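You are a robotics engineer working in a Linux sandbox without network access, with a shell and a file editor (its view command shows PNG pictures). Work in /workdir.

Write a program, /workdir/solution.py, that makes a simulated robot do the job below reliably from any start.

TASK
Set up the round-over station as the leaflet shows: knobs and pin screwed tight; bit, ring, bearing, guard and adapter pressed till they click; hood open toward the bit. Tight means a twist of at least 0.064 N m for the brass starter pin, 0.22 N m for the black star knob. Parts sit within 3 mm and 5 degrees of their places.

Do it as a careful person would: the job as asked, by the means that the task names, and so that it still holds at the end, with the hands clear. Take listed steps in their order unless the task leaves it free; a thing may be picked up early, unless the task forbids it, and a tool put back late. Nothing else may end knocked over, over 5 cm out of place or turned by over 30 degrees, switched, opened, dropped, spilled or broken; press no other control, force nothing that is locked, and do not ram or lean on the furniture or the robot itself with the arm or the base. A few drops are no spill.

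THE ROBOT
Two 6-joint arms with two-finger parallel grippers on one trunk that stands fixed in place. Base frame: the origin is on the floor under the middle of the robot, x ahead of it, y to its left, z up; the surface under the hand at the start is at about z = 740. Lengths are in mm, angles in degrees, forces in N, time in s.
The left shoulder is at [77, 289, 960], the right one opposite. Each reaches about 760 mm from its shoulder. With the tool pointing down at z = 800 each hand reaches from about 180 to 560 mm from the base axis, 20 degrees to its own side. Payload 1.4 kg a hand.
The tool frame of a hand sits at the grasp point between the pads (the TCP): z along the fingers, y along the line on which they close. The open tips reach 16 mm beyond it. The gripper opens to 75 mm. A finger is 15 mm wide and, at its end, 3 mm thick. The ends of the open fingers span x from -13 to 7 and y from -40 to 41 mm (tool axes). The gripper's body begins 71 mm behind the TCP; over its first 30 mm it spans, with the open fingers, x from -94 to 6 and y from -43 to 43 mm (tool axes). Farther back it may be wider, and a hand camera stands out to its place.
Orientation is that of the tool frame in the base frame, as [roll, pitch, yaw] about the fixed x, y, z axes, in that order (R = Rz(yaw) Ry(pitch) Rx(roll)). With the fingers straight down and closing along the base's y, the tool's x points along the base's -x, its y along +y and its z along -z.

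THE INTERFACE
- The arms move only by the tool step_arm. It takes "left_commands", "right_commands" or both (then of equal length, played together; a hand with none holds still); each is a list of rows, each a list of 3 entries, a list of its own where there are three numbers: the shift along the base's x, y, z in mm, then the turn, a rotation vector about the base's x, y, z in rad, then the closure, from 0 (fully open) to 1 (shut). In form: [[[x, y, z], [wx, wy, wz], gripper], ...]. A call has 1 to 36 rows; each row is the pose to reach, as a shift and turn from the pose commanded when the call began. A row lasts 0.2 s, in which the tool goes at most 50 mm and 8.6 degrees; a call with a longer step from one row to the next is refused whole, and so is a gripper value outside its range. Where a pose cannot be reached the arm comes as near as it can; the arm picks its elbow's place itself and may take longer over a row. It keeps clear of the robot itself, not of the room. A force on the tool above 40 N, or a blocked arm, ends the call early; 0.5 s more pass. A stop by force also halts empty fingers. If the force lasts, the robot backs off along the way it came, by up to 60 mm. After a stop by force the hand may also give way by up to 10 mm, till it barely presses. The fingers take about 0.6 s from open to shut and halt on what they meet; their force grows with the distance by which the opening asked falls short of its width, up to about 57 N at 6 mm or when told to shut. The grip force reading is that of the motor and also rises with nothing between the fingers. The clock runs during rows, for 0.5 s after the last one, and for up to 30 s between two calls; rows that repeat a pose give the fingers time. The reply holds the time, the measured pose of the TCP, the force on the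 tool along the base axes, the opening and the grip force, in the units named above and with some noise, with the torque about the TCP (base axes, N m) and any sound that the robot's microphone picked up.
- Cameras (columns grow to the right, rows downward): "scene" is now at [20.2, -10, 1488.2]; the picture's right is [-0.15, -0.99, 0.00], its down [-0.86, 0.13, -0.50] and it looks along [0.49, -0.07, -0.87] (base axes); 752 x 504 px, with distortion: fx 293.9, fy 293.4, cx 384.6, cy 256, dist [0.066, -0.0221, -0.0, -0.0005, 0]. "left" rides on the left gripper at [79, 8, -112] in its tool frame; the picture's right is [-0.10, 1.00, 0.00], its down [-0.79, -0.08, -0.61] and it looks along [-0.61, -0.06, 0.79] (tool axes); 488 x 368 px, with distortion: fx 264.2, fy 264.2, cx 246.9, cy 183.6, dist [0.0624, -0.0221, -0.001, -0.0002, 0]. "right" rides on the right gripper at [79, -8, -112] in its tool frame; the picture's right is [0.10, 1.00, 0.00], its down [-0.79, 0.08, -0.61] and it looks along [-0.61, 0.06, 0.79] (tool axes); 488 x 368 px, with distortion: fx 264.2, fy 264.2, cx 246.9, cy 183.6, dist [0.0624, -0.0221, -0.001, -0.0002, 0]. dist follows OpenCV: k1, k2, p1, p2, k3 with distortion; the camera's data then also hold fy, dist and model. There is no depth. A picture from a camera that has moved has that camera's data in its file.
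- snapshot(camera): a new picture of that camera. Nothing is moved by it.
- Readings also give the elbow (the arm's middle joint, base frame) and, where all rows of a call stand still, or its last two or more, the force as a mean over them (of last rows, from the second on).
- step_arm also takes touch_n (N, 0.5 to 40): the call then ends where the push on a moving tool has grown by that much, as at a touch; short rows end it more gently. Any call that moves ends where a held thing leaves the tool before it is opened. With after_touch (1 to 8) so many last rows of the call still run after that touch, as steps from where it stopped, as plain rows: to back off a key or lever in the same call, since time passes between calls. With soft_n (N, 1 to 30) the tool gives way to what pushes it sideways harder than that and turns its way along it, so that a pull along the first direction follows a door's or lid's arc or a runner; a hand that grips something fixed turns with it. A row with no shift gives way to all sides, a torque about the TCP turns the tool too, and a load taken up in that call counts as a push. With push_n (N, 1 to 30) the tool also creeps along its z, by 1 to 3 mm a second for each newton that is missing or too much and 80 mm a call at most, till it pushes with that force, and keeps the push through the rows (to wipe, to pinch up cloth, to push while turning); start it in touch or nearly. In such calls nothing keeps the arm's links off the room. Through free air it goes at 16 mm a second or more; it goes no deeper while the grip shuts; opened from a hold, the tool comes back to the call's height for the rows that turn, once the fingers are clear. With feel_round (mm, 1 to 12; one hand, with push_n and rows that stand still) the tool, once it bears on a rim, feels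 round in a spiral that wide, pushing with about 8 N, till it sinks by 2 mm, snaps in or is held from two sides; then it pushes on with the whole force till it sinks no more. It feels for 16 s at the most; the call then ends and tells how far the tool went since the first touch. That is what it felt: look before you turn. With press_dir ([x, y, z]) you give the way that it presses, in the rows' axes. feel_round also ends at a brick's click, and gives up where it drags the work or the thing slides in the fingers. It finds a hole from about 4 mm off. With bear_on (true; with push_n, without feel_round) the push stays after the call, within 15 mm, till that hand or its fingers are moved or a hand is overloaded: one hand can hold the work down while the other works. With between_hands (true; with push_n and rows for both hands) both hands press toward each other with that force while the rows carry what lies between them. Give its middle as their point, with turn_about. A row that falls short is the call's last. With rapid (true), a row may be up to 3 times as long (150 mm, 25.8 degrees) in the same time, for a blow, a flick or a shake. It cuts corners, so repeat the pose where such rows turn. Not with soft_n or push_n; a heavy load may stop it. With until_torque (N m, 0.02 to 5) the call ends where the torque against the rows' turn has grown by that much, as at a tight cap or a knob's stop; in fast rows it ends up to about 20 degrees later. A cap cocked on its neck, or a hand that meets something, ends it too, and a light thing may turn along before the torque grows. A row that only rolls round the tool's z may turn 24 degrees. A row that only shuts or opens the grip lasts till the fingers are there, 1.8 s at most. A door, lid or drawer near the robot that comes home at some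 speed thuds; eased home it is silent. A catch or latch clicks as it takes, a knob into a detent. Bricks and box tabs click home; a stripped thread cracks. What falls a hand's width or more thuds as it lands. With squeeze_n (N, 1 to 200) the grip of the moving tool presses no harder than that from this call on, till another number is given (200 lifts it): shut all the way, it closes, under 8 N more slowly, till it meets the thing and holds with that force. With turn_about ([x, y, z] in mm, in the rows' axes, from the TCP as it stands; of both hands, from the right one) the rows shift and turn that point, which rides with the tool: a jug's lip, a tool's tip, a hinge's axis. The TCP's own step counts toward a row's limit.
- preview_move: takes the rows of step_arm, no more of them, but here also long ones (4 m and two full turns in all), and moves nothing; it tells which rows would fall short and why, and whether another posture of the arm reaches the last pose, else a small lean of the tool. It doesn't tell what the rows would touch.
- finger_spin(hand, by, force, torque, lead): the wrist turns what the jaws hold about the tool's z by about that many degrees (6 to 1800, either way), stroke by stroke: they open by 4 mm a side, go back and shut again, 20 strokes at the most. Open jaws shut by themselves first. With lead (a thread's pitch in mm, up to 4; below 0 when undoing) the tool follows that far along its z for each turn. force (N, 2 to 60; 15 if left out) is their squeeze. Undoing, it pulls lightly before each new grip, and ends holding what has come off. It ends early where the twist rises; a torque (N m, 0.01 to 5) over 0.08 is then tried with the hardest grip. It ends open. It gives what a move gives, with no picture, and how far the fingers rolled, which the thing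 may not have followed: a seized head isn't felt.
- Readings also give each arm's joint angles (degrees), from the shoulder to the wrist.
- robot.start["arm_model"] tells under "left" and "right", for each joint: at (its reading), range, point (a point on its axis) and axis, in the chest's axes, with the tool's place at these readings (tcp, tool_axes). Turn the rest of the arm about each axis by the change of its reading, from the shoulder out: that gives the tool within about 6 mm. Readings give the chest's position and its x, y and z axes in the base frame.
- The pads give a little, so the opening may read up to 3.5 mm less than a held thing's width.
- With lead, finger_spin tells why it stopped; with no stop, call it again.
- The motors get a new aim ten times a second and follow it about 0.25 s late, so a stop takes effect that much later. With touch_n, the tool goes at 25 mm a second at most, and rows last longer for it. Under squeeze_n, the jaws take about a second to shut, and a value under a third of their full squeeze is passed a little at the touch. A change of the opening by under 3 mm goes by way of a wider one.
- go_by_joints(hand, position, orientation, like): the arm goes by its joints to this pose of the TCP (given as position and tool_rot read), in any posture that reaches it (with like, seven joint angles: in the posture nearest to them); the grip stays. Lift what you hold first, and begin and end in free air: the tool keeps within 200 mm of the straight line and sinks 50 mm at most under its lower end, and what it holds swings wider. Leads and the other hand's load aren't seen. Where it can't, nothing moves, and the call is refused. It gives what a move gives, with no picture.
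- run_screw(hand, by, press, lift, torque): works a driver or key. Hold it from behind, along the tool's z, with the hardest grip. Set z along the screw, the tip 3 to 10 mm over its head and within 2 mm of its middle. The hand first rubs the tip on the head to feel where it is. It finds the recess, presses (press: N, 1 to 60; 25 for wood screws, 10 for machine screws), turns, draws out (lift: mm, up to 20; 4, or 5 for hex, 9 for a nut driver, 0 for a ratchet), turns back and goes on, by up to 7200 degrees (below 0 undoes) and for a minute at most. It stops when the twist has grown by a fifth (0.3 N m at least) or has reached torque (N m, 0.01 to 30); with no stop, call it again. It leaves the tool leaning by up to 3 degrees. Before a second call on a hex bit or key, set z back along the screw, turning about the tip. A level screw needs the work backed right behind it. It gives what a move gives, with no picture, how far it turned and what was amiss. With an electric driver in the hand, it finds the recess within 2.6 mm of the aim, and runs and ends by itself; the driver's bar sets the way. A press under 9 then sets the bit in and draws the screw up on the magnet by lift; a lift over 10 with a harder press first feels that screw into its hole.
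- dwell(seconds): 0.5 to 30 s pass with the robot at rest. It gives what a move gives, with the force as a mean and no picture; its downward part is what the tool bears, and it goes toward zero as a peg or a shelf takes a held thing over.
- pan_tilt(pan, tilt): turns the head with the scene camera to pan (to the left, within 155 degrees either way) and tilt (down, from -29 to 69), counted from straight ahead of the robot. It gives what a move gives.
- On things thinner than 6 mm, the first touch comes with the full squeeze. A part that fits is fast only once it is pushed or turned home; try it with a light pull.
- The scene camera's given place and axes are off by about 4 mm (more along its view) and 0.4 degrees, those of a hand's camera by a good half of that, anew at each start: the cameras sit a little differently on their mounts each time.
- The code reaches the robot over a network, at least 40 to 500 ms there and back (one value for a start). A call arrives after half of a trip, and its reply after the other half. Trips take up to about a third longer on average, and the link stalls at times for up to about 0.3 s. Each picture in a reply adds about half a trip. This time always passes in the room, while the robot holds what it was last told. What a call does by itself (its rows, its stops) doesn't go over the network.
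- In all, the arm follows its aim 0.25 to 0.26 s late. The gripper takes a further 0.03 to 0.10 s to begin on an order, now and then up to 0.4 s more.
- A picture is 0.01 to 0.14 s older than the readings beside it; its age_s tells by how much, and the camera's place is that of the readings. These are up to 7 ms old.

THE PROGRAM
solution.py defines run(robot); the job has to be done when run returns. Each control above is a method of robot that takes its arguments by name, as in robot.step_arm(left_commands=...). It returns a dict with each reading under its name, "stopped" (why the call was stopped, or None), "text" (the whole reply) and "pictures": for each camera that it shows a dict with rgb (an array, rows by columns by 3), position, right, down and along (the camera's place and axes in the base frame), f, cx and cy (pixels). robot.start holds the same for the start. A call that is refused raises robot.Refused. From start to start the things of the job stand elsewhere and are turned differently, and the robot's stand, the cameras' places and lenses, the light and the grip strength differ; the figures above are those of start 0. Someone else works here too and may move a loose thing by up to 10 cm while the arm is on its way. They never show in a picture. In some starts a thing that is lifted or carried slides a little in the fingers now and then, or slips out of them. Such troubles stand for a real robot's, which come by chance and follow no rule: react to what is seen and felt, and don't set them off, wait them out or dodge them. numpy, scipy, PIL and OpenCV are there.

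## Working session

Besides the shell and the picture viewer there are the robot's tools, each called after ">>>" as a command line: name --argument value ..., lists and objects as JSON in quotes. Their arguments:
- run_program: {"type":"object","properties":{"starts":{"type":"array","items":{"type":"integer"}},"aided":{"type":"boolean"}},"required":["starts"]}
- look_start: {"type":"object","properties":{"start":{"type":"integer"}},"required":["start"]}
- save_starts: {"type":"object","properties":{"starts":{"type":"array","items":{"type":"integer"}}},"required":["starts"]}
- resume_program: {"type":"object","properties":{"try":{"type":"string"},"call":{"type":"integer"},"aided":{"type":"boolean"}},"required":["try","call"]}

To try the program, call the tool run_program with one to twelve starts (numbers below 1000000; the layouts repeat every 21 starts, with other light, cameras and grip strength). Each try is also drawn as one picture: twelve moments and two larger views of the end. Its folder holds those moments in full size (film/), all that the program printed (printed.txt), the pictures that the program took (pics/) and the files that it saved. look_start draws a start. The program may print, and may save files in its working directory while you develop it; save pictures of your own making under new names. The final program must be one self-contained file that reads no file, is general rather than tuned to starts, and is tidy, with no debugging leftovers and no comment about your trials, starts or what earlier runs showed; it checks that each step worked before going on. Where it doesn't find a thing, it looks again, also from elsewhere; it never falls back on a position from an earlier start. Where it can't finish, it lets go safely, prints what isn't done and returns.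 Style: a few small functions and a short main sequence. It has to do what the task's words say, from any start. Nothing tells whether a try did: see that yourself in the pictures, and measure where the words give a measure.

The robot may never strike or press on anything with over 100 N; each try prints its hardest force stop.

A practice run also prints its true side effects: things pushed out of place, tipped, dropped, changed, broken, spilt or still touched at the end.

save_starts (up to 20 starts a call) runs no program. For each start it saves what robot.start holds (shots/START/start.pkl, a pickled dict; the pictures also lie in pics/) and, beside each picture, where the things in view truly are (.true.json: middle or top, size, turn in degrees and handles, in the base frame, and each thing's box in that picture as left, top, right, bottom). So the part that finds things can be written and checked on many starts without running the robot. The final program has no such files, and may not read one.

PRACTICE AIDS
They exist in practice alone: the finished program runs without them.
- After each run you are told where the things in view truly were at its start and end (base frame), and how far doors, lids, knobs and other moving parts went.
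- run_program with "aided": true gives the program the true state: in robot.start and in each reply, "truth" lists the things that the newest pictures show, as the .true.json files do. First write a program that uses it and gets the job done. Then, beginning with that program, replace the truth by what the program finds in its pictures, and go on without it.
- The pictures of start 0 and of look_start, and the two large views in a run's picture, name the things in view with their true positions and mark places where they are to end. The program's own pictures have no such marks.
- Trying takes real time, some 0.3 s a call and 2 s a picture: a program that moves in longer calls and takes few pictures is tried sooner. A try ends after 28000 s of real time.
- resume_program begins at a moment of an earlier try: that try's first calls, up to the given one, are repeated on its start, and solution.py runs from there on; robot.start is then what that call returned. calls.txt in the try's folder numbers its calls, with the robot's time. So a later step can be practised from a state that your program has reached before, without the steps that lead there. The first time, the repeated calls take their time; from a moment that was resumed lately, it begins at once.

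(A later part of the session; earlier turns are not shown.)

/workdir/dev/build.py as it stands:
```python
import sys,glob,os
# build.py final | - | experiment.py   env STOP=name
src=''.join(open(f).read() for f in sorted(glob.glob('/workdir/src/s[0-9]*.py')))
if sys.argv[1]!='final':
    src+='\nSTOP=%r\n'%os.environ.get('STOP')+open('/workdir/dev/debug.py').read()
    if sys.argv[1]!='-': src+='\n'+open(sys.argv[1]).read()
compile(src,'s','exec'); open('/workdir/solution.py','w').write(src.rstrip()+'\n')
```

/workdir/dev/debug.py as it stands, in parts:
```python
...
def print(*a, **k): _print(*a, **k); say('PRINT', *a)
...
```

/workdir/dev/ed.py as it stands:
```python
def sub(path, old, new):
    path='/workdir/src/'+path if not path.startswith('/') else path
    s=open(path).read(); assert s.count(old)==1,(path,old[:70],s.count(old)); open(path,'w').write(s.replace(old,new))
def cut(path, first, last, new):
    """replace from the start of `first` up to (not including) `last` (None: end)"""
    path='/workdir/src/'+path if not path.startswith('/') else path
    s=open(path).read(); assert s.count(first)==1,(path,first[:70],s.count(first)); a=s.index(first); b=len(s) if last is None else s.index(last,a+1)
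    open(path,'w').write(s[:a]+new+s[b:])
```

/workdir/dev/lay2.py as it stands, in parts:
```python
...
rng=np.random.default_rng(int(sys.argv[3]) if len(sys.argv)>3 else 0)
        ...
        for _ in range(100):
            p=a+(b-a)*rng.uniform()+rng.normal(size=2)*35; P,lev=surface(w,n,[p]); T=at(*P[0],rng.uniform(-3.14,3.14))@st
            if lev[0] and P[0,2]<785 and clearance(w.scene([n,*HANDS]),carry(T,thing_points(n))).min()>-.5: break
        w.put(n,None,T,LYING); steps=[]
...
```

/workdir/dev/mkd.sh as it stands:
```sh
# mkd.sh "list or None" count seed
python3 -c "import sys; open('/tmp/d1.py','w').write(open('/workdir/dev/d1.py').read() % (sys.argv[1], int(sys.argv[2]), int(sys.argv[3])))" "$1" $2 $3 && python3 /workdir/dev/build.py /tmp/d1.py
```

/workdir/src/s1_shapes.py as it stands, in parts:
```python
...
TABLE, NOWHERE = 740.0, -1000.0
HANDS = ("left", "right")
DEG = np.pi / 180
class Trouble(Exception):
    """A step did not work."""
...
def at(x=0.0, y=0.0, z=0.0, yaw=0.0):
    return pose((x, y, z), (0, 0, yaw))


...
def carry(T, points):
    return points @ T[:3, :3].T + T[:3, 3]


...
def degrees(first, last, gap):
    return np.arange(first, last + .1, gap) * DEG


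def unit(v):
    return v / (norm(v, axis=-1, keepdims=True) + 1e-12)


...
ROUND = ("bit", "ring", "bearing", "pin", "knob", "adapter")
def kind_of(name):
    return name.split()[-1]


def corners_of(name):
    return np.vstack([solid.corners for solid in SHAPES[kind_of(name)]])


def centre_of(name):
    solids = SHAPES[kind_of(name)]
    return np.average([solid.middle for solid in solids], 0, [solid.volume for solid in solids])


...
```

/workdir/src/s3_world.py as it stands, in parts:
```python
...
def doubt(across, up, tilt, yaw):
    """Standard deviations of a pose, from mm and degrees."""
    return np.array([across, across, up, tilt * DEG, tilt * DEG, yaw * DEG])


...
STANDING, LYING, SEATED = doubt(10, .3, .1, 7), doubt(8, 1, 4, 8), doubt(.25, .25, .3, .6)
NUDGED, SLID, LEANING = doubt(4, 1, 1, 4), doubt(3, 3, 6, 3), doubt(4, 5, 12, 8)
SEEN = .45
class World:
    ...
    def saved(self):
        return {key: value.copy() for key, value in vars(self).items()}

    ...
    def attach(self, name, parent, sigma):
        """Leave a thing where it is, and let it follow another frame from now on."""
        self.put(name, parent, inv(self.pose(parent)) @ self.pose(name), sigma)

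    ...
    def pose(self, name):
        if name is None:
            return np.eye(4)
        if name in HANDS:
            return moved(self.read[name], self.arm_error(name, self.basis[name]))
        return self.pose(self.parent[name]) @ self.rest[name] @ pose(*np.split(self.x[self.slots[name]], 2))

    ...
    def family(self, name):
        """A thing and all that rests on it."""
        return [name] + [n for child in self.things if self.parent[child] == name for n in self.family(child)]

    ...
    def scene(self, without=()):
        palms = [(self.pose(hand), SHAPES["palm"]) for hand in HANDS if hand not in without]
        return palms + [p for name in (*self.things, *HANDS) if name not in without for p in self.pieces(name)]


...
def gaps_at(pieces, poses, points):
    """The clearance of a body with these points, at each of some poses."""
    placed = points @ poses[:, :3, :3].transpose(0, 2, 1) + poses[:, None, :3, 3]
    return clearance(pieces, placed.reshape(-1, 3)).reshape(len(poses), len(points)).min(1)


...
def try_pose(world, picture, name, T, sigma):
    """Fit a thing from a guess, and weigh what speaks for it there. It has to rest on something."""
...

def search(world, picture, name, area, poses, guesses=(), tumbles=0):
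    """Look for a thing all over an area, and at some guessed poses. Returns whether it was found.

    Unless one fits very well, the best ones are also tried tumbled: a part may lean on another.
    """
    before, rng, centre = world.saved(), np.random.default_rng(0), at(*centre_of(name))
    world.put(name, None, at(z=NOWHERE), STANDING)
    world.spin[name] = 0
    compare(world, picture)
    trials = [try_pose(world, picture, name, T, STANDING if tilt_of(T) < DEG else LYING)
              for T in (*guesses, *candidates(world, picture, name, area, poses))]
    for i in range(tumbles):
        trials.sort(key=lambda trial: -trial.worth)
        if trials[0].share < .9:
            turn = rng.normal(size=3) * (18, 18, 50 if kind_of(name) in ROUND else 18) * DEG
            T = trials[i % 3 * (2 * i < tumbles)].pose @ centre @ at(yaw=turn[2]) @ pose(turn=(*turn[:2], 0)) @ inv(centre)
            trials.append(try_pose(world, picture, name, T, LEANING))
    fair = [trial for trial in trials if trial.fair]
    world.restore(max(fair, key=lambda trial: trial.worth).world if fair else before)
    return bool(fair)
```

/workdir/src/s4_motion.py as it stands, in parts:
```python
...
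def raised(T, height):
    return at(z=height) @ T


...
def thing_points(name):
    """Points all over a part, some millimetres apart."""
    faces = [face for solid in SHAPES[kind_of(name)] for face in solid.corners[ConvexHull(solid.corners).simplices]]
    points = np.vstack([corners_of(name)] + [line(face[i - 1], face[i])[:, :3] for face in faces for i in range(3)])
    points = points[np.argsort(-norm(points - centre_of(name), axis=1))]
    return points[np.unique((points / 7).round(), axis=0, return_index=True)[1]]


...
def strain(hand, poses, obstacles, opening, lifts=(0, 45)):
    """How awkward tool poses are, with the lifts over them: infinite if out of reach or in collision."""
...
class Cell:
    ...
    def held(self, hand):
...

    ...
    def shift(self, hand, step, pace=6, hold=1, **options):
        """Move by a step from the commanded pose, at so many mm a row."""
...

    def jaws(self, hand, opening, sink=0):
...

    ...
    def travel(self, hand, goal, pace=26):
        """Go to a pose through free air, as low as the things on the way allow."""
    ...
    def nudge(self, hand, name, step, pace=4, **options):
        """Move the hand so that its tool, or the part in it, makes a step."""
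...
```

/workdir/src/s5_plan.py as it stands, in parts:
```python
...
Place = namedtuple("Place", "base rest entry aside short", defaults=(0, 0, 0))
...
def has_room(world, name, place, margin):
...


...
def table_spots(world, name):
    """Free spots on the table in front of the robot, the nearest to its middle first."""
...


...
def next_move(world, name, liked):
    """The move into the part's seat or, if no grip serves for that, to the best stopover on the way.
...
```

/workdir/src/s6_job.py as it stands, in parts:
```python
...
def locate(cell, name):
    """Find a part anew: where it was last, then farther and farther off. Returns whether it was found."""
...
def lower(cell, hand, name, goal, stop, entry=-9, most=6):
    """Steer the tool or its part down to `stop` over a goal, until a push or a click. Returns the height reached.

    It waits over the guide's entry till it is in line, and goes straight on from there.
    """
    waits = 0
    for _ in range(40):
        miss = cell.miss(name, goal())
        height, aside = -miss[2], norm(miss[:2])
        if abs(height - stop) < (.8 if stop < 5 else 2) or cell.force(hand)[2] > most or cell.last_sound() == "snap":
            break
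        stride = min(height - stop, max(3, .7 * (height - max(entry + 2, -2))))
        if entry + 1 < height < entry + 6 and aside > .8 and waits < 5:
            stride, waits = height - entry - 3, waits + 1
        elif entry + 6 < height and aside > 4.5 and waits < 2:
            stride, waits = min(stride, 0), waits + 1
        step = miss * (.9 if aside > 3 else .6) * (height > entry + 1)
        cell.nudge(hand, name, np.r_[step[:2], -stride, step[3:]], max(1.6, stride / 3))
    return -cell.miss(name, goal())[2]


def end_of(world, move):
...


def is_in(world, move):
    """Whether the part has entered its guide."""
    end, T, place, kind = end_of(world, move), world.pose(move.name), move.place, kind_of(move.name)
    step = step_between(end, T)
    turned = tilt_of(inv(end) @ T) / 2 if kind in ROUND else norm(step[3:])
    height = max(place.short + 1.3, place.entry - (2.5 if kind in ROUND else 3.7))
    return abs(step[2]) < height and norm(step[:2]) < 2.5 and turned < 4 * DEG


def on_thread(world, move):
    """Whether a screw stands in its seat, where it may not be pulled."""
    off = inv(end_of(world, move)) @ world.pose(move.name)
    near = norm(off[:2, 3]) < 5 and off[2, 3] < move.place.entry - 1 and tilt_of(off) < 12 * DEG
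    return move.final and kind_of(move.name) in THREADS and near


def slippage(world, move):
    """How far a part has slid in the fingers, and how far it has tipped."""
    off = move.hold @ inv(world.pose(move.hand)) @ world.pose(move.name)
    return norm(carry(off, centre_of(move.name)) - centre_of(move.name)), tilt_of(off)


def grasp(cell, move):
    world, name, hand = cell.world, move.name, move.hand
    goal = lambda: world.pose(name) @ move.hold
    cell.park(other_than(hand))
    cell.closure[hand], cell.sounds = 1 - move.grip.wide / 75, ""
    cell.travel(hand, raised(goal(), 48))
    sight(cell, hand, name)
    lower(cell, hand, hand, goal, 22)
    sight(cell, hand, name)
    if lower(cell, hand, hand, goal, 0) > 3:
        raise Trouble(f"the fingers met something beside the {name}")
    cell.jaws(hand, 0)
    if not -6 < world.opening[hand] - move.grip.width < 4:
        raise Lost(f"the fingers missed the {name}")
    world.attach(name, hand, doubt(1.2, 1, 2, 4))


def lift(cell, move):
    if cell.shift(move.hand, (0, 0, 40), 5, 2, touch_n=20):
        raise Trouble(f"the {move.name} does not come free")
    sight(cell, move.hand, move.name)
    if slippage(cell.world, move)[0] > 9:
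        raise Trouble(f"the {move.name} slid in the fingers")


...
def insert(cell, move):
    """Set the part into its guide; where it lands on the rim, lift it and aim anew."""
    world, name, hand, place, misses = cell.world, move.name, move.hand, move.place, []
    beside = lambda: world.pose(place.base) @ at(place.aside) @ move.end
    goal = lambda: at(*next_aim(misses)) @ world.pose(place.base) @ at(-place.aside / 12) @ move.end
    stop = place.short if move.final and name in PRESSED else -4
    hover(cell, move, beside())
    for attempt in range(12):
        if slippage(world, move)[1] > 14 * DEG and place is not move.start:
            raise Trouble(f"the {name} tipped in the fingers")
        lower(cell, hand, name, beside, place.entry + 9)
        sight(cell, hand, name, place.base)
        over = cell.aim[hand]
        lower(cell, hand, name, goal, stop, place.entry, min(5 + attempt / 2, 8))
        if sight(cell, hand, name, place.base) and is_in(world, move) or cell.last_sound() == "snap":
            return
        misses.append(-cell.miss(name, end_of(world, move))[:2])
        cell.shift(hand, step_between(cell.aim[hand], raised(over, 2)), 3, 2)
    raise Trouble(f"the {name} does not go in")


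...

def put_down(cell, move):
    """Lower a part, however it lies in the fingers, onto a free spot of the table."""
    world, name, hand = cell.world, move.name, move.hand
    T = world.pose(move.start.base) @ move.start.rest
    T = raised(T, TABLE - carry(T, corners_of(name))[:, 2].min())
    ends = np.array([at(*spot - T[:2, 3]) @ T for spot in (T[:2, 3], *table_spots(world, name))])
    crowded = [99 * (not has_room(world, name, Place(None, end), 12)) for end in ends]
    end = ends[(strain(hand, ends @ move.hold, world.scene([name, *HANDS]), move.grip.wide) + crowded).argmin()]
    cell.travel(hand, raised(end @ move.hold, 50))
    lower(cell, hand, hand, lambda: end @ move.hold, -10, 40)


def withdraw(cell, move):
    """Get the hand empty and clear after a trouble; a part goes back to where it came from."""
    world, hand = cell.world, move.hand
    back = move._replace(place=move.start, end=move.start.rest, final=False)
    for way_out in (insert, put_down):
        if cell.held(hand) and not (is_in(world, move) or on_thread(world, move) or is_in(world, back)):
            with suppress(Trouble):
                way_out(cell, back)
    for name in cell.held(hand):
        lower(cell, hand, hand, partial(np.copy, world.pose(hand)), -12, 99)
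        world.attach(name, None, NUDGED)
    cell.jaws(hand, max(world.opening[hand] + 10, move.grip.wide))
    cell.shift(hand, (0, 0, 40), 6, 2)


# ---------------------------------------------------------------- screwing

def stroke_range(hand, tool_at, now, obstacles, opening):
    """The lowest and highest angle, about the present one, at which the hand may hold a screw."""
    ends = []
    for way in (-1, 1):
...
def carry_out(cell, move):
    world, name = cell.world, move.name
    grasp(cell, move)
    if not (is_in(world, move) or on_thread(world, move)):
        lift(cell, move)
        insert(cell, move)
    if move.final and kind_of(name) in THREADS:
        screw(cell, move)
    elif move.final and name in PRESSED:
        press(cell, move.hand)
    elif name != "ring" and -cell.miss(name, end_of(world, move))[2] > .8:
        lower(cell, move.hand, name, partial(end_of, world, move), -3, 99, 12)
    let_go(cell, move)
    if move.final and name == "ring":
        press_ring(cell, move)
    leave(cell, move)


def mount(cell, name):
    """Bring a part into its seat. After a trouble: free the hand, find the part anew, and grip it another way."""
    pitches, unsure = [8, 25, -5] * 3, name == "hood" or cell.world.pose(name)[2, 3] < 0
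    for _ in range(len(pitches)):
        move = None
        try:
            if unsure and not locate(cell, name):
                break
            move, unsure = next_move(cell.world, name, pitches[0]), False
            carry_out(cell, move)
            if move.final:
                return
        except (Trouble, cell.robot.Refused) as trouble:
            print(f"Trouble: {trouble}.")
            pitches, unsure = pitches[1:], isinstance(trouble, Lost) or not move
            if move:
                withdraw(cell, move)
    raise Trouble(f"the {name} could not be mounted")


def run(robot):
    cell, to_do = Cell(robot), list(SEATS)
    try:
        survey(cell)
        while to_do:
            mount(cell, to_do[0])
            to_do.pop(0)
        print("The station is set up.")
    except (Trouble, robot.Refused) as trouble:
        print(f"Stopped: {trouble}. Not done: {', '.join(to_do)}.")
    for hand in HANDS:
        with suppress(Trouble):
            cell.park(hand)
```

```bash
cd /workdir/dev; cat > a.py <<'E'
from ed import *
sub('s3_world.py','doubt(4, 5, 12, 8)','doubt(4, 3, 12, 8)')
sub('s3_world.py','''def search(world''','''def tumbled(world, picture, name, T, rng):
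    """A part's pose turned at random, and moved along the line of sight until it rests on something."""
    turn, centre = rng.normal(size=3) * (18, 18, 50 if kind_of(name) in ROUND else 18) * DEG, at(*centre_of(name))
    T = T @ centre @ at(yaw=turn[2]) @ pose(turn=(*turn[:2], 0)) @ inv(centre)
    ray = unit((T @ centre)[:3, 3] - world.pose(picture.frame)[:3, 3])
    poses = np.array([at(*ray * depth) @ T for depth in range(-20, 21, 2)])
    return poses[(gaps_at(world.scene(world.family(name)), poses, thing_points(name)) < .7).argmax()]


def search(world''')
sub('s3_world.py','before, rng, centre = world.saved(), np.random.default_rng(0), at(*centre_of(name))','before, rng = world.saved(), np.random.default_rng(0)')
cut('s3_world.py','        if trials[0].share < .9:','    fair = [','''        if trials[0].share < .95:
            T = tumbled(world, picture, name, trials[i % 3 * (2 * i < tumbles)].pose, rng)
            trials.append(try_pose(world, picture, name, T, LEANING))
''')
# ---- job
cut('s6_job.py','''    height = max(place.short + 1.3''','def on_thread','''    return abs(step[2]) < max(place.short + 1.3, .6 * place.entry - .6) and norm(step[:2]) < 2.5 and turned < 4 * DEG


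''')
cut('s6_job.py','def slippage(','def grasp(','''def placed(world, move):
    return is_in(world, move) or on_thread(world, move)


def hold_now(world, move):
    return inv(world.pose(move.name)) @ world.pose(move.hand)


''')
sub('s6_job.py','''    if slippage(cell.world, move)[0] > 9:
''','''    pads = [carry(hold, np.array([0, 0, 10])) for hold in (move.hold, hold_now(cell.world, move))]
    if norm(pads[0] - pads[1]) > 9:
''')
sub('s6_job.py','''        if slippage(world, move)[1] > 14 * DEG and place is not move.start:
            raise Trouble(f"the {name} tipped in the fingers")
''','''        there = raised(end_of(world, move), place.short + 3) @ hold_now(world, move)
        if np.isinf(strain(hand, there[None], world.scene([name, *HANDS]), world.opening[hand], (0,))[0]):
            raise Trouble(f"the {name} has shifted too far in the fingers")
''')
sub('s6_job.py','''        cell.nudge(hand, name, np.r_[step[:2], -stride, step[3:]], max(1.6, stride / 3))
''','''        if cell.nudge(hand, name, np.r_[step[:2], -stride, step[3:]], max(1.6, stride / 3)):
            raise Trouble(f"the {hand} hand is blocked")
''')
cut('s6_job.py','def put_down(','# ---------------------------------------------------------------- screwing','''def put_down(cell, move):
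    """Lower a part, however it lies in the fingers, onto a free spot of the table."""
    world, name, hand = cell.world, move.name, move.hand
    T = world.pose(move.start.base) @ move.start.rest
    spots = [(T[:2, 3], 0), *product(table_spots(world, name), degrees(-90, 90, 45))]
    tools = np.array([at(*spot, 0, yaw) @ at(*-T[:2, 3]) @ T @ move.hold for spot, yaw in spots])
    ends = tools @ inv(hold_now(world, move))
    tools[:, 2, 3] += TABLE + 2 - carry(ends[0], corners_of(name))[:, 2].min()
    crowded = [99 * (not has_room(world, name, Place(None, end), 15)) for end in tools @ inv(hold_now(world, move))]
    end = tools[(strain(hand, tools, world.scene([name, *HANDS]), move.grip.wide) + crowded).argmin()]
    cell.travel(hand, raised(end, 50))
    lower(cell, hand, hand, lambda: end, -10, 40)


def withdraw(cell, move):
    """Get the hand empty and clear after a trouble; a part goes back to its place on the holder, or onto the table."""
    world, name, hand = cell.world, move.name, move.hand
    back = move._replace(place=move.start, end=move.start.rest, final=False)
    bases = lambda: [way.place.base for way in (move, back) if placed(world, way) and way.place.base != "table"]
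    for way_out in (insert, put_down)[move.start.base == "table":]:
        if cell.held(hand) and not bases():
            with suppress(Trouble):
                way_out(cell, back)
    if cell.held(hand):
        with suppress(Trouble):
            lower(cell, hand, hand, partial(np.copy, world.pose(hand)), -99, 99)
        world.attach(name, next(iter(bases()), None), NUDGED)
    cell.jaws(hand, max(world.opening[hand] + 10, move.grip.wide))
    cell.shift(hand, (0, 0, 40), 6, 2)


''')
sub('s6_job.py','    if not (is_in(world, move) or on_thread(world, move)):','    if not placed(world, move):')
cut('s6_job.py','def mount(','def run(','''def mount(cell, name):
    """Bring a part into its seat. After a trouble: free the hand, find the part anew, and grip it another way."""
    world, pitches = cell.world, [8, 25, -5] * 4
    unsure = name == "hood" or world.pose(name)[2, 3] < 0
    for _ in range(len(pitches)):
        move = None
        try:
            if unsure and not locate(cell, name):
                break
            move, unsure = next_move(world, name, pitches[0]), False
            carry_out(cell, move)
            if move.final:
                return
        except (Trouble, cell.robot.Refused) as trouble:
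            print(f"Trouble: {trouble}.")
            if move:
                withdraw(cell, move)
            pitches, unsure = pitches[1:], isinstance(trouble, Lost) or not move or not world.parent[name]
    raise Trouble(f"the {name} could not be mounted")


''')
E
python3 a.py; sed -i 's/P,lev=surface(w,n,\[p\])/P=surface(w,n,[p])/; s/if lev\[0\] and P/if P/' lay2.py; (python3 se.py bit 019_start3:19,21,25 020_start2:19,21,68,70 020_start12:133,136 > /tmp/o1 & python3 lay.py "[0,1,2,5,12,16]" | cut -c1-330 > /tmp/o2; wait; cat /tmp/o1 /tmp/o2)
```

```text
start3 19 True 15s 16/0.88/0.42/496,282,774,t65 13/0.90/0.42/492,280,777,t75L 4/0.72/0.35/497,280,772,t90L <502 273 773 t67>
start3 21 False 18s -2/0.65/0.16/600,257,825,t117L -1/0.62/0.18/603,259,828,t147L -1/0.58/0.19/595,265,829,t157L <502 273 773 t67>
start3 25 True 14s 15/0.87/0.37/494,282,774,t67L 5/0.69/0.33/493,282,771,t87L 5/0.71/0.29/487,278,793,t59L <502 273 773 t67>
start2 19 True 14s 18/0.86/0.42/502,220,783,t31L 9/0.86/0.39/494,217,789,t43L 7/0.73/0.39/497,219,788,t61L <501 219 782 t32>
start2 21 True 15s 16/0.83/0.47/501,219,782,t30L 6/0.71/0.37/502,218,782,t66L -5/0.67/0.38/507,218,774,t66 <501 219 782 t32>
start2 68 True 12s 23/0.93/0.39/327,-83,755,t90L 10/0.91/0.26/322,-84,757,t129 8/0.71/0.38/329,-83,752,t75L <325 -85 756 t90>
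start2 70 True 11s 22/0.89/0.47/326,-81,754,t92L 15/0.82/0.42/326,-83,758,t58L 11/0.85/0.50/329,-83,752,t76L <325 -85 756 t90>
start12 133 True 11s 26/0.93/0.43/338,29,754,t90L 13/0.79/0.47/338,29,755,t68 12/0.79/0.42/336,28,759,t49L <338 28 756 t90>
start12 136 True 12s 25/0.92/0.48/339,28,750,t86L 21/0.89/0.47/339,28,754,t67L 12/0.80/0.44/336,29,758,t101L <338 28 756 t90>
0 bit l p10 -5>-36 | rin l p15 7>-36 | bea l p10 19>-48 | pin l p15 -29>-48 | fen r p10 4>-11 via table 360,-342 t0 | fen r p-15 -11>-90 | lefkno l p15 1>-12 | rigkno r p35 61>24 | hoo r p15 12>0 | ada r p20 15>36 | rigfea l p40 -83>-90 | leffea l p10 -83>-90 | gua l p20 7>0 25s
1 bit l p25 -52>-48 | rin l p25 -16>-48 | bea r p10 80>36 | pin r p20 56>12 | fen r p5 -6>-90 | lefkno r p35 62>24 | rigkno r p15 50>0 | hoo r p10 84>90 | ada r p10 8>24 | rigfea r p45 -4>0 | leffea l p20 -4>0 | gua r p35 -4>0 17s
2 bit l p25 -18>-36 | rin l p25 -18>-36 | bea r p30 54>36 | pin r p40 54>24 | fen r p5 -2>-90 | lefkno l p40 -12>-24 | rigkno r p35 48>12 | hoo r p20 20>0 | ada r p20 1>24 | rigfea l p25 -18>0 via fence -49,92 t0 | rigfea r p30 0>0 | leffea l p25 -18>0 | gua l p40 -18>0 18s
5 bit l p10 -3>-36 | rin l p15 -15>-36 | bea l p10 -63>-48 | pin l p15 -15>-48 | fen r p-15 -1>-90 | lefkno l p15 -9>-12 | rigkno r p30 51>12 | hoo r p15 -24>0 | ada r p20 54>36 | rigfea l p40 -81>-90 | leffea l p10 -81>-90 | gua l p20 9>0 13s
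12 bit l p15 -3>-36 | rin l p15 9>-36 | bea l p15 -3>-36 | pin l p15 -15>-48 | fen r p10 -5>-35 via table 390,-246 t0 | fen l p45 -35>-90 | lefkno l p25 3>-12 | rigkno l p45 -9>-36 | hoo r p30 17>15 | ada r p35 17>36 | rigfea l p40 -3>0 | leffea l p25 -3>0 | gua l p20 -3>0 14s
16 bit l p25 -22>-36 | rin l p25 -22>-36 | bea r p25 62>36 | pin r p35 50>24 | fen r p10 7>-90 | lefkno l p40 -64>-24 | rigkno r p30 56>12 | hoo r p20 50>15 | ada r p30 15>24 | rigfea r p40 68>90 | leffea l p25 -22>0 | gua l p40 -22>0 11s
```

```bash
cd /workdir/dev; bash mkd.sh "[n for n in SEATS if n != 'bit']" 4 0
```

```text
(no output)
```

>>> run_program --starts '[0,1,2,5,7,12]' --aided true

```text
start 0: the program ran to its end; ended at 3411 s after 802 calls; force stops 0; side effects: none; picture: runs/022_start0/film.png
truly, at the start (base frame, mm): aluminium fence middle [552.0, -369.0, 769.0], turned 4.0 degrees; grey dust hood middle [360.0, -235.0, 767.0], turned -78.0 degrees; yellow featherboard middle [523.0, 307.0, 786.0], turned -83.0 degrees; yellow featherboard middle [533.0, 225.0, 786.0], turned -83.0 degrees; yellow round-over bit middle [334.0, 290.0, 769.0], turned -83.0 degrees; red insert ring middle [452.0, 297.0, 769.0], turned -83.0 degrees; guide bearing middle [346.0, 195.0, 767.0], turned -83.0 degrees; brass starter pin middle [340.0, 242.0, 769.0], turned -83.0 degrees; orange bit guard middle [463.0, 218.0, 777.0], turned -83.0 degrees; blue hose adapter middle [605.0, -148.0, 762.0], turned -111.0 degrees; black star knob middle [388.0, 289.0, 786.0], turned -83.0 degrees; black star knob middle [398.0, 209.0, 786.0], turned -83.0 degrees; drilled bit holder middle [435.0, 254.0, 763.0], turned -83.0 degrees; brown slat middle [513.0, 407.0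, 760.0], turned 0.0 degrees; red slat middle [513.0, 440.0, 760.0], turned 0.0 degrees
truly, at the end (base frame, mm): aluminium fence middle [493.0, -30.0, 809.0], turned -90.0 degrees; grey dust hood middle [415.0, -271.0, 768.0], turned 64.0 degrees; yellow featherboard middle [455.0, 62.0, 830.0], turned -90.0 degrees; yellow featherboard middle [455.0, -122.0, 830.0], turned -89.0 degrees; yellow round-over bit middle [440.0, -30.0, 771.0], turned -126.0 degrees; red insert ring middle [440.0, -30.0, 776.0], turned -125.0 degrees; guide bearing middle [397.0, 149.0, 744.0], turned -70.0 degrees; brass starter pin middle [390.0, -95.0, 791.0], turned -176.0 degrees; orange bit guard middle [437.0, -29.0, 829.0], turned -91.0 degrees; blue hose adapter middle [605.0, -148.0, 762.0], turned -111.0 degrees; black star knob middle [508.0, 70.0, 814.0], turned -167.0 degrees; black star knob middle [508.0, -130.0, 814.0], turned -146.0 degrees; red slat middle [513.0, 440.0, 760.0], turned 0.0 degrees; brown slat middle [513.0, 407.0, 760.0], turned 0.0 degrees; cream slat middle [513.0, 473.0, 760.0], turned 0.0 degrees; brown slat middle [513.0, 506.0, 760.0], turned 0.0 degrees
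Trouble: test drop of the bearing.
Trouble: no grip brings the bearing to its place.
Trouble: no grip brings the bearing to its place.
Trouble: no grip brings the bearing to its place.
Trouble: no grip brings the bearing to its place.
Trouble: no grip brings the bearing to its place.
Trouble: no grip brings the bearing to its place.
Trouble: no grip brings the bearing to its place.
Trouble: no grip brings the bearing to its place.
Trouble: no grip brings the bearing to its place.
Trouble: no grip brings the bearing to its place.
Trouble: no grip brings the bearing to its place.
GAVE UP the bearing could not be mounted
Trouble: test drop of the left knob.
Trouble: test drop of the hood.
Trouble: no grip brings the hood to its place.
Trouble: no grip brings the hood to its place.
Trouble: no grip brings the hood to its place.
Trouble: no grip brings the hood to its place.
Trouble: no grip brings the hood to its place.
Trouble: no grip brings the hood to its place.
Trouble: no grip brings the hood to its place.
Trouble: no grip brings the hood to its place.
Trouble: no grip brings the hood to its place.
Trouble: no grip brings the hood to its place.
Trouble: no grip brings the hood to its place.
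GAVE UP the hood could not be mounted
Trouble: test drop of the guard.
The station is set up.

start 1: the program ran to its end; ended at 2797 s after 887 calls; force stops 0; side effects: none; picture: runs/022_start1/film.png
truly, at the start (base frame, mm): aluminium fence middle [460.0, -452.0, 769.0], turned -6.0 degrees; grey dust hood middle [294.0, -234.0, 767.0], turned -96.0 degrees; yellow featherboard middle [515.0, 197.0, 786.0], turned -94.0 degrees; yellow featherboard middle [510.0, 116.0, 786.0], turned -94.0 degrees; yellow round-over bit middle [326.0, 217.0, 769.0], turned -94.0 degrees; red insert ring middle [444.0, 201.0, 769.0], turned -94.0 degrees; guide bearing middle [320.0, 121.0, 767.0], turned -94.0 degrees; brass starter pin middle [323.0, 169.0, 769.0], turned -94.0 degrees; orange bit guard middle [440.0, 121.0, 777.0], turned -94.0 degrees; blue hose adapter middle [547.0, -343.0, 762.0], turned -118.0 degrees; black star knob middle [380.0, 205.0, 786.0], turned -94.0 degrees; black star knob middle [374.0, 125.0, 786.0], turned -94.0 degrees; drilled bit holder middle [419.0, 163.0, 763.0], turned -94.0 degrees; brown slat middle [513.0, 307.0, 760.0], turned 0.0 degrees; red slat middle [513.0, 340.0, 760.0], turned 0.0 degrees
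truly, at the end (base frame, mm): aluminium fence middle [493.0, -130.0, 809.0], turned -90.0 degrees; grey dust hood middle [497.0, -130.0, 807.0], turned -90.0 degrees; yellow featherboard middle [455.0, -38.0, 830.0], turned -90.0 degrees; yellow featherboard middle [501.0, -193.0, 820.0], turned -10.0 degrees; yellow round-over bit middle [440.0, -130.0, 771.0], turned -91.0 degrees; red insert ring middle [440.0, -130.0, 776.0], turned -126.0 degrees; guide bearing middle [440.0, -130.0, 791.0], turned -138.0 degrees; brass starter pin middle [390.0, -195.0, 791.0], turned 43.0 degrees; orange bit guard middle [437.0, -130.0, 829.0], turned -90.0 degrees; blue hose adapter middle [497.0, -130.0, 839.0], turned 12.0 degrees; black star knob middle [508.0, -30.0, 814.0], turned -156.0 degrees; black star knob middle [508.0, -230.0, 814.0], turned -167.0 degrees; red slat middle [513.0, 439.0, 760.0], turned 0.0 degrees; brown slat middle [513.0, 406.0, 760.0], turned 0.0 degrees; cream slat middle [513.0, 472.0, 760.0], turned 0.0 degrees; cream slat middle [513.0, 373.0, 760.0], turned 0.0 degrees
Trouble: the pin slipped out of the fingers.
Trouble: test drop of the hood.
Trouble: test drop of the adapter.
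Trouble: test drop of the right featherboard.
Trouble: no grip brings the right featherboard to its place.
Trouble: no grip brings the right featherboard to its place.
Trouble: no grip brings the right featherboard to its place.
Trouble: no grip brings the right featherboard to its place.
Trouble: no grip brings the right featherboard to its place.
Trouble: no grip brings the right featherboard to its place.
Trouble: no grip brings the right featherboard to its place.
Trouble: no grip brings the right featherboard to its place.
Trouble: no grip brings the right featherboard to its place.
Trouble: no grip brings the right featherboard to its place.
Trouble: no grip brings the right featherboard to its place.
GAVE UP the right featherboard could not be mounted
Trouble: test drop of the guard.
The station is set up.

start 2: the program ran to its end; ended at 3992 s after 961 calls; force stops 0; side effects: none; picture: runs/022_start2/film.png
truly, at the start (base frame, mm): aluminium fence middle [508.0, -427.0, 769.0], turned -2.0 degrees; grey dust hood middle [359.0, -217.0, 767.0], turned -70.0 degrees; yellow featherboard middle [598.0, 214.0, 786.0], turned -108.0 degrees; yellow featherboard middle [572.0, 136.0, 786.0], turned -108.0 degrees; yellow round-over bit middle [421.0, 280.0, 769.0], turned -108.0 degrees; red insert ring middle [530.0, 236.0, 769.0], turned -108.0 degrees; guide bearing middle [390.0, 189.0, 767.0], turned -108.0 degrees; brass starter pin middle [405.0, 235.0, 769.0], turned -108.0 degrees; orange bit guard middle [506.0, 159.0, 777.0], turned -108.0 degrees; blue hose adapter middle [546.0, -312.0, 762.0], turned -77.0 degrees; black star knob middle [469.0, 256.0, 786.0], turned -108.0 degrees; black star knob middle [444.0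, 180.0, 786.0], turned -108.0 degrees; cream slat middle [563.0, 423.0, 760.0], turned 0.0 degrees; red slat middle [563.0, 390.0, 760.0], turned 0.0 degrees; brown slat middle [563.0, 456.0, 760.0], turned 0.0 degrees; brown slat middle [563.0, 357.0, 760.0], turned 0.0 degrees
truly, at the end (base frame, mm): aluminium fence middle [543.0, -80.0, 809.0], turned -90.0 degrees; grey dust hood middle [222.0, -98.0, 768.0], turned -159.0 degrees; yellow featherboard middle [504.0, 11.0, 830.0], turned -90.0 degrees; yellow featherboard middle [505.0, -172.0, 830.0], turned -90.0 degrees; yellow round-over bit middle [490.0, -80.0, 771.0], turned -125.0 degrees; red insert ring middle [490.0, -80.0, 776.0], turned -138.0 degrees; guide bearing middle [490.0, -80.0, 791.0], turned -164.0 degrees; brass starter pin middle [440.0, -145.0, 791.0], turned -139.0 degrees; orange bit guard middle [487.0, -80.0, 829.0], turned -90.0 degrees; blue hose adapter middle [546.0, -312.0, 762.0], turned -77.0 degrees; black star knob middle [558.0, 20.0, 814.0], turned -146.0 degrees; black star knob middle [558.0, -180.0, 814.0], turned -167.0 degrees; brown slat middle [563.0, 456.0, 760.0], turned 0.0 degrees; cream slat middle [563.0, 423.0, 760.0], turned 0.0 degrees; red slat middle [563.0, 489.0, 760.0], turned 0.0 degrees; red slat middle [563.0, 390.0, 760.0], turned 0.0 degrees
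Trouble: test drop of the ring.
Trouble: test drop of the hood.
Trouble: no grip brings the hood to its place.
Trouble: no grip brings the hood to its place.
Trouble: no grip brings the hood to its place.
Trouble: no grip brings the hood to its place.
Trouble: no grip brings the hood to its place.
Trouble: no grip brings the hood to its place.
Trouble: no grip brings the hood to its place.
Trouble: no grip brings the hood to its place.
Trouble: no grip brings the hood to its place.
Trouble: no grip brings the hood to its place.
Trouble: no grip brings the hood to its place.
GAVE UP the hood could not be mounted
Trouble: test drop of the right featherboard.
Trouble: test drop of the left featherboard.
The station is set up.

start 5: the program ran to its end; ended at 2125 s after 525 calls; force stops 0; side effects: none; picture: runs/022_start5/film.png
truly, at the start (base frame, mm): aluminium fence middle [394.0, -364.0, 769.0], turned -1.0 degrees; grey dust hood middle [343.0, -217.0, 767.0], turned -114.0 degrees; yellow featherboard middle [529.0, 282.0, 786.0], turned -81.0 degrees; yellow featherboard middle [542.0, 201.0, 786.0], turned -81.0 degrees; yellow round-over bit middle [341.0, 259.0, 769.0], turned -81.0 degrees; red insert ring middle [459.0, 270.0, 769.0], turned -81.0 degrees; guide bearing middle [356.0, 165.0, 767.0], turned -81.0 degrees; brass starter pin middle [348.0, 212.0, 769.0], turned -81.0 degrees; orange bit guard middle [472.0, 191.0, 777.0], turned -81.0 degrees; blue hose adapter middle [586.0, -214.0, 762.0], turned -120.0 degrees; black star knob middle [395.0, 260.0, 786.0], turned -81.0 degrees; black star knob middle [408.0, 181.0, 786.0], turned -81.0 degrees; red slat middle [513.0, 440.0, 760.0], turned 0.0 degrees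; brown slat middle [513.0, 407.0, 760.0], turned 0.0 degrees; cream slat middle [513.0, 473.0, 760.0], turned 0.0 degrees; brown slat middle [513.0, 506.0, 760.0], turned 0.0 degrees
truly, at the end (base frame, mm): aluminium fence middle [408.0, -339.0, 782.0], turned -18.0 degrees; grey dust hood middle [345.0, -203.0, 767.0], turned -119.0 degrees; yellow featherboard middle [529.0, 282.0, 786.0], turned -81.0 degrees; yellow featherboard middle [542.0, 201.0, 786.0], turned -81.0 degrees; yellow round-over bit middle [440.0, -30.0, 771.0], turned -113.0 degrees; red insert ring middle [440.0, -30.0, 776.0], turned -102.0 degrees; guide bearing middle [440.0, -30.0, 791.0], turned 22.0 degrees; brass starter pin middle [390.0, -95.0, 791.0], turned -114.0 degrees; orange bit guard middle [473.0, 191.0, 777.0], turned -81.0 degrees; blue hose adapter middle [586.0, -214.0, 762.0], turned -120.0 degrees; black star knob middle [508.0, 70.0, 814.0], turned -96.0 degrees; black star knob middle [508.0, -130.0, 814.0], turned -108.0 degrees; red slat middle [513.0, 440.0, 760.0], turned 0.0 degrees; cream slat middle [513.0, 473.0, 760.0], turned 0.0 degrees; brown slat middle [513.0, 407.0, 760.0], turned 0.0 degrees; brown slat middle [513.0, 506.0, 760.0], turned 0.0 degrees
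Trouble: test drop of the bearing.
Trouble: test drop of the fence.
Trouble: no grip brings the fence to its place.
Trouble: no grip brings the fence to its place.
Trouble: no grip brings the fence to its place.
Trouble: no grip brings the fence to its place.
Trouble: no grip brings the fence to its place.
Trouble: no grip brings the fence to its place.
Trouble: no grip brings the fence to its place.
Trouble: no grip brings the fence to its place.
Trouble: no grip brings the fence to its place.
Trouble: no grip brings the fence to its place.
Trouble: no grip brings the fence to its place.
GAVE UP the fence could not be mounted
The station is set up.

start 7: the program ran to its end; ended at 2802 s after 805 calls; force stops 0; side effects: none; picture: runs/022_start7/film.png
truly, at the start (base frame, mm): aluminium fence middle [447.0, -455.0, 769.0], turned 2.0 degrees; grey dust hood middle [284.0, -233.0, 767.0], turned -82.0 degrees; yellow featherboard middle [573.0, 216.0, 786.0], turned -88.0 degrees; yellow featherboard middle [576.0, 134.0, 786.0], turned -88.0 degrees; yellow round-over bit middle [384.0, 216.0, 769.0], turned -88.0 degrees; red insert ring middle [502.0, 212.0, 769.0], turned -88.0 degrees; guide bearing middle [387.0, 120.0, 767.0], turned -88.0 degrees; brass starter pin middle [385.0, 168.0, 769.0], turned -88.0 degrees; orange bit guard middle [506.0, 132.0, 777.0], turned -88.0 degrees; blue hose adapter middle [581.0, -327.0, 762.0], turned -56.0 degrees; black star knob middle [438.0, 210.0, 786.0], turned -88.0 degrees; black star knob middle [441.0, 130.0, 786.0], turned -88.0 degrees; brown slat middle [513.0, 406.0, 760.0], turned 0.0 degrees; cream slat middle [513.0, 373.0, 760.0], turned 0.0 degrees; red slat middle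 [513.0, 439.0, 760.0], turned 0.0 degrees; red slat middle [513.0, 340.0, 760.0], turned 0.0 degrees
truly, at the end (base frame, mm): 
Trouble: test drop of the ring.
Trouble: the right hand is blocked.
Trouble: the ring does not sit fast in its place.
Trouble: test drop of the fence.
Trouble: test drop of the left knob.
Trouble: test drop of the hood.
Trouble: no grip brings the hood to its place.
Trouble: no grip brings the hood to its place.
Trouble: no grip brings the hood to its place.
Trouble: no grip brings the hood to its place.
Trouble: no grip brings the hood to its place.
Trouble: no grip brings the hood to its place.
Trouble: no grip brings the hood to its place.
Trouble: no grip brings the hood to its place.
Trouble: no grip brings the hood to its place.
Trouble: no grip brings the hood to its place.
Trouble: no grip brings the hood to its place.
GAVE UP the hood could not be mounted
The station is set up.

start 12: the program ran to its end; ended at 3742 s after 1368 calls; force stops 1, the hardest at 47 N; side effects: none; picture: runs/022_start12/film.png
truly, at the start (base frame, mm): aluminium fence middle [488.0, -303.0, 769.0], turned -5.0 degrees; grey dust hood middle [459.0, -186.0, 767.0], turned -88.0 degrees; yellow featherboard middle [614.0, 339.0, 786.0], turned -93.0 degrees; yellow featherboard middle [609.0, 257.0, 786.0], turned -93.0 degrees; yellow round-over bit middle [425.0, 356.0, 769.0], turned -93.0 degrees; red insert ring middle [542.0, 342.0, 769.0], turned -93.0 degrees; guide bearing middle [420.0, 260.0, 767.0], turned -93.0 degrees; brass starter pin middle [422.0, 308.0, 769.0], turned -93.0 degrees; orange bit guard middle [539.0, 262.0, 777.0], turned -93.0 degrees; blue hose adapter middle [531.0, -182.0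, 762.0], turned -85.0 degrees; black star knob middle [478.0, 345.0, 786.0], turned -93.0 degrees; black star knob middle [474.0, 265.0, 786.0], turned -93.0 degrees; brown slat middle [563.0, 457.0, 760.0], turned 0.0 degrees; red slat middle [563.0, 490.0, 760.0], turned 0.0 degrees; cream slat middle [563.0, 523.0, 760.0], turned 0.0 degrees; brown slat middle [563.0, 556.0, 760.0], turned 0.0 degrees
truly, at the end (base frame, mm): aluminium fence middle [545.0, 20.0, 813.0], turned -90.0 degrees; grey dust hood middle [459.0, -186.0, 767.0], turned -88.0 degrees; yellow featherboard middle [614.0, 339.0, 786.0], turned -93.0 degrees; yellow featherboard middle [609.0, 257.0, 786.0], turned -93.0 degrees; yellow round-over bit middle [490.0, 20.0, 771.0], turned -124.0 degrees; red insert ring middle [490.0, 20.0, 776.0], turned 110.0 degrees; guide bearing middle [493.0, 113.0, 784.0], turned -93.0 degrees; brass starter pin middle [440.0, -45.0, 791.0], turned -33.0 degrees; orange bit guard middle [540.0, 262.0, 777.0], turned -93.0 degrees; blue hose adapter middle [531.0, -182.0, 762.0], turned -85.0 degrees; black star knob middle [558.0, 120.0, 817.0], turned -175.0 degrees; black star knob middle [697.0, -28.0, 754.0], turned -109.0 degrees; brown slat middle [563.0, 457.0, 760.0], turned 0.0 degrees; red slat middle [563.0, 490.0, 760.0], turned 0.0 degrees; drilled bit holder middle [518.0, 303.0, 763.0], turned -93.0 degrees; cream slat middle [563.0, 523.0, 760.0], turned 0.0 degrees
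Trouble: test drop of the ring.
Trouble: the ring does not go in.
Trouble: the ring does not sit fast in its place.
Trouble: no grip brings the ring to its place.
Trouble: test drop of the bearing.
Trouble: no grip brings the bearing to its place.
Trouble: no grip brings the bearing to its place.
Trouble: no grip brings the bearing to its place.
Trouble: no grip brings the bearing to its place.
Trouble: no grip brings the bearing to its place.
Trouble: no grip brings the bearing to its place.
Trouble: no grip brings the bearing to its place.
Trouble: no grip brings the bearing to its place.
Trouble: no grip brings the bearing to its place.
Trouble: no grip brings the bearing to its place.
Trouble: no grip brings the bearing to its place.
GAVE UP the bearing could not be mounted
Trouble: test drop of the pin.
Trouble: the pin does not go in.
Trouble: the fingers met something beside the pin.
Trouble: the fingers met something beside the pin.
Trouble: the fingers met something beside the pin.
Trouble: the fingers met something beside the pin.
Trouble: the fingers met something beside the pin.
Trouble: the fence does not sit fast in its place.
Trouble: the fence does not sit fast in its place.
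Trouble: the fence does not sit fast in its place.
Trouble: the fence does not sit fast in its place.
Trouble: the fence does not sit fast in its place.
Trouble: the fence does not sit fast in its place.
Trouble: the fence does not sit fast in its place.
Trouble: the fence does not sit fast in its place.
Trouble: the fence does not sit fast in its place.
Trouble: the fence does not sit fast in its place.
Trouble: the fence does not sit fast in its place.
GAVE UP the fence could not be mounted
Trouble: test drop of the right knob.
Trouble: the right hand is blocked.
Trouble: the right hand is blocked.
Trouble: the right knob slipped out of the fingers.
Trouble: no grip brings the right knob to its place.
Trouble: no grip brings the right knob to its place.
Trouble: no grip brings the right knob to its place.
Trouble: no grip brings the right knob to its place.
Trouble: no grip brings the right knob to its place.
Trouble: no grip brings the right knob to its place.
Trouble: no grip brings the right knob to its place.
Trouble: no grip brings the right knob to its place.
GAVE UP the right knob could not be mounted
The station is set up.
```

```bash
cd /workdir/dev; for s in 0 1 2 5 7 12; do echo "== $s"; grep -B2 -m40 "DROPPED\|no grip\|slipped" ../runs/022_start$s/trace.txt | awk '/DROPPED|slipped/{print; c=0} /search/{last=$0} /no grip/{if(c++==0) print last}' | cut -c1-170; grep "END" ../runs/022_start$s/trace.txt; done
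```

```text
== 0
#86 DROPPED bearing (399.6 124.8 833.1 y29.3 t2.2)
#92 search bearing True (393.7 155.4 747.2 y90.1 t179.1) <397 149 744 y20 t0> 60/0.88/0.57/392,155,y0,t164 60/0.87/0.59/393,155,y90,t179 59/0.87/0.57/392,155,y30,t164
#383 DROPPED left knob (439.6 247.0 852.0 y-14.2 t0.6)
#620 DROPPED hood (445.9 -156.7 873.4 y8.9 t0.5)
#630 search hood True (431.0 -275.0 782.8 y-27.7 t124.3) <415 -271 768 y154 t125> 68/0.89/0.60/431,-274,y-27,t124 0/0.00/0.00/492,-23,y0,t0 0/0.50/0.63/418,-278,y-17,t124
#752 DROPPED guard (461.8 -7.2 897.2 y0.6 t0.3)
#802 END cpu 1865
== 1
#132 PRINT Trouble: the pin slipped out of the fingers.
#541 DROPPED hood (364.7 -196.7 854.7 y-3.2 t1.2)
#600 DROPPED adapter (497.5 -117.7 861.0 y25.7 t0.7)
#677 DROPPED right featherboard (488.9 -164.9 910.9 y-0.9 t2.7)
#683 search right featherboard True (507.3 -177.6 819.2 y47.0 t89.9) <515 197 786 y-4 t0> <501 -193 820 y87 t90> 19/0.91/0.34/507,-177,y46,t89 12/0.80/0.31/488,-184,y62,t
#825 DROPPED guard (477.9 75.5 899.6 y-2.8 t0.6)
#887 END cpu 826
== 2
#56 DROPPED ring (550.4 115.1 836.7 y-26.4 t0.2)
#572 DROPPED hood (281.9 -218.7 958.3 y134.7 t13.4)
#653 search hood True (215.8 -77.4 783.4 y113.3 t121.1) <222 -98 768 y-69 t125> 50/0.78/0.54/214,-77,y113,t121 20/0.61/0.69/214,-79,y-63,t121 0/0.50/0.51/222,-68,y50,t103
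#728 DROPPED right featherboard (548.5 70.3 880.9 y-11.0 t1.5)
#844 DROPPED left featherboard (565.7 118.1 887.2 y-11.0 t3.0)
#961 END cpu 2291
== 5
#113 DROPPED bearing (447.1 -24.6 831.3 y-34.2 t1.1)
#273 DROPPED fence (441.3 -227.5 855.8 y58.7 t5.9)
#279 search fence True (408.3 -313.1 798.6 y-108.2 t90.9) <408 -339 782 y72 t90> 112/0.91/0.38/409,-313,y-105,t90 79/0.82/0.36/403,-315,y-82,t93 16/0.56/0.36/437,-322,y-9
#525 END cpu 844
== 7
#45 DROPPED ring (516.6 53.6 824.7 y-14.6 t0.7)
#342 DROPPED fence (474.7 -357.8 823.7 y73.5 t2.0)
#394 DROPPED left knob (463.9 171.7 807.5 y-19.7 t0.6)
#632 DROPPED hood (487.6 -141.8 864.3 y1.5 t0.5)
#638 search hood True (570.9 -175.2 823.7 y174.4 t128.3)  112/0.94/0.78/570,-175,y174,t128 32/0.65/0.66/560,-175,y176,t126 24/0.71/0.76/574,-167,y-173,t124
#805 END cpu 1276
== 12
#47 DROPPED ring (530.4 118.1 818.1 y-32.7 t0.5)

#320 DROPPED bearing (495.7 67.2 838.1 y-2.2 t0.6)
#341 search bearing True (498.4 106.1 787.4 y-90.0 t178.5) <499 113 784 y-3 t0> 16/0.97/0.13/498,106,y-89,t178 16/0.97/0.12/498,106,y0,t178 16/0.97/0.12/498,106,y90,t179
#392 DROPPED pin (438.2 281.5 841.1 y-6.2 t0.8)
#1167 DROPPED right knob (469.1 239.1 847.2 y-22.3 t1.0)
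#1324 PRINT Trouble: the right knob slipped out of the fingers.
#1330 search right knob True (671.9 -18.9 748.2 y33.2 t79.1) <558 120 817 y-85 t0> <697 -28 754 y-19 t79> 40/0.89/0.54/671,-18,y33,t79 35/0.84/0.55/672,-18,y55,t78 30/0.8
#1368 END cpu 952
```

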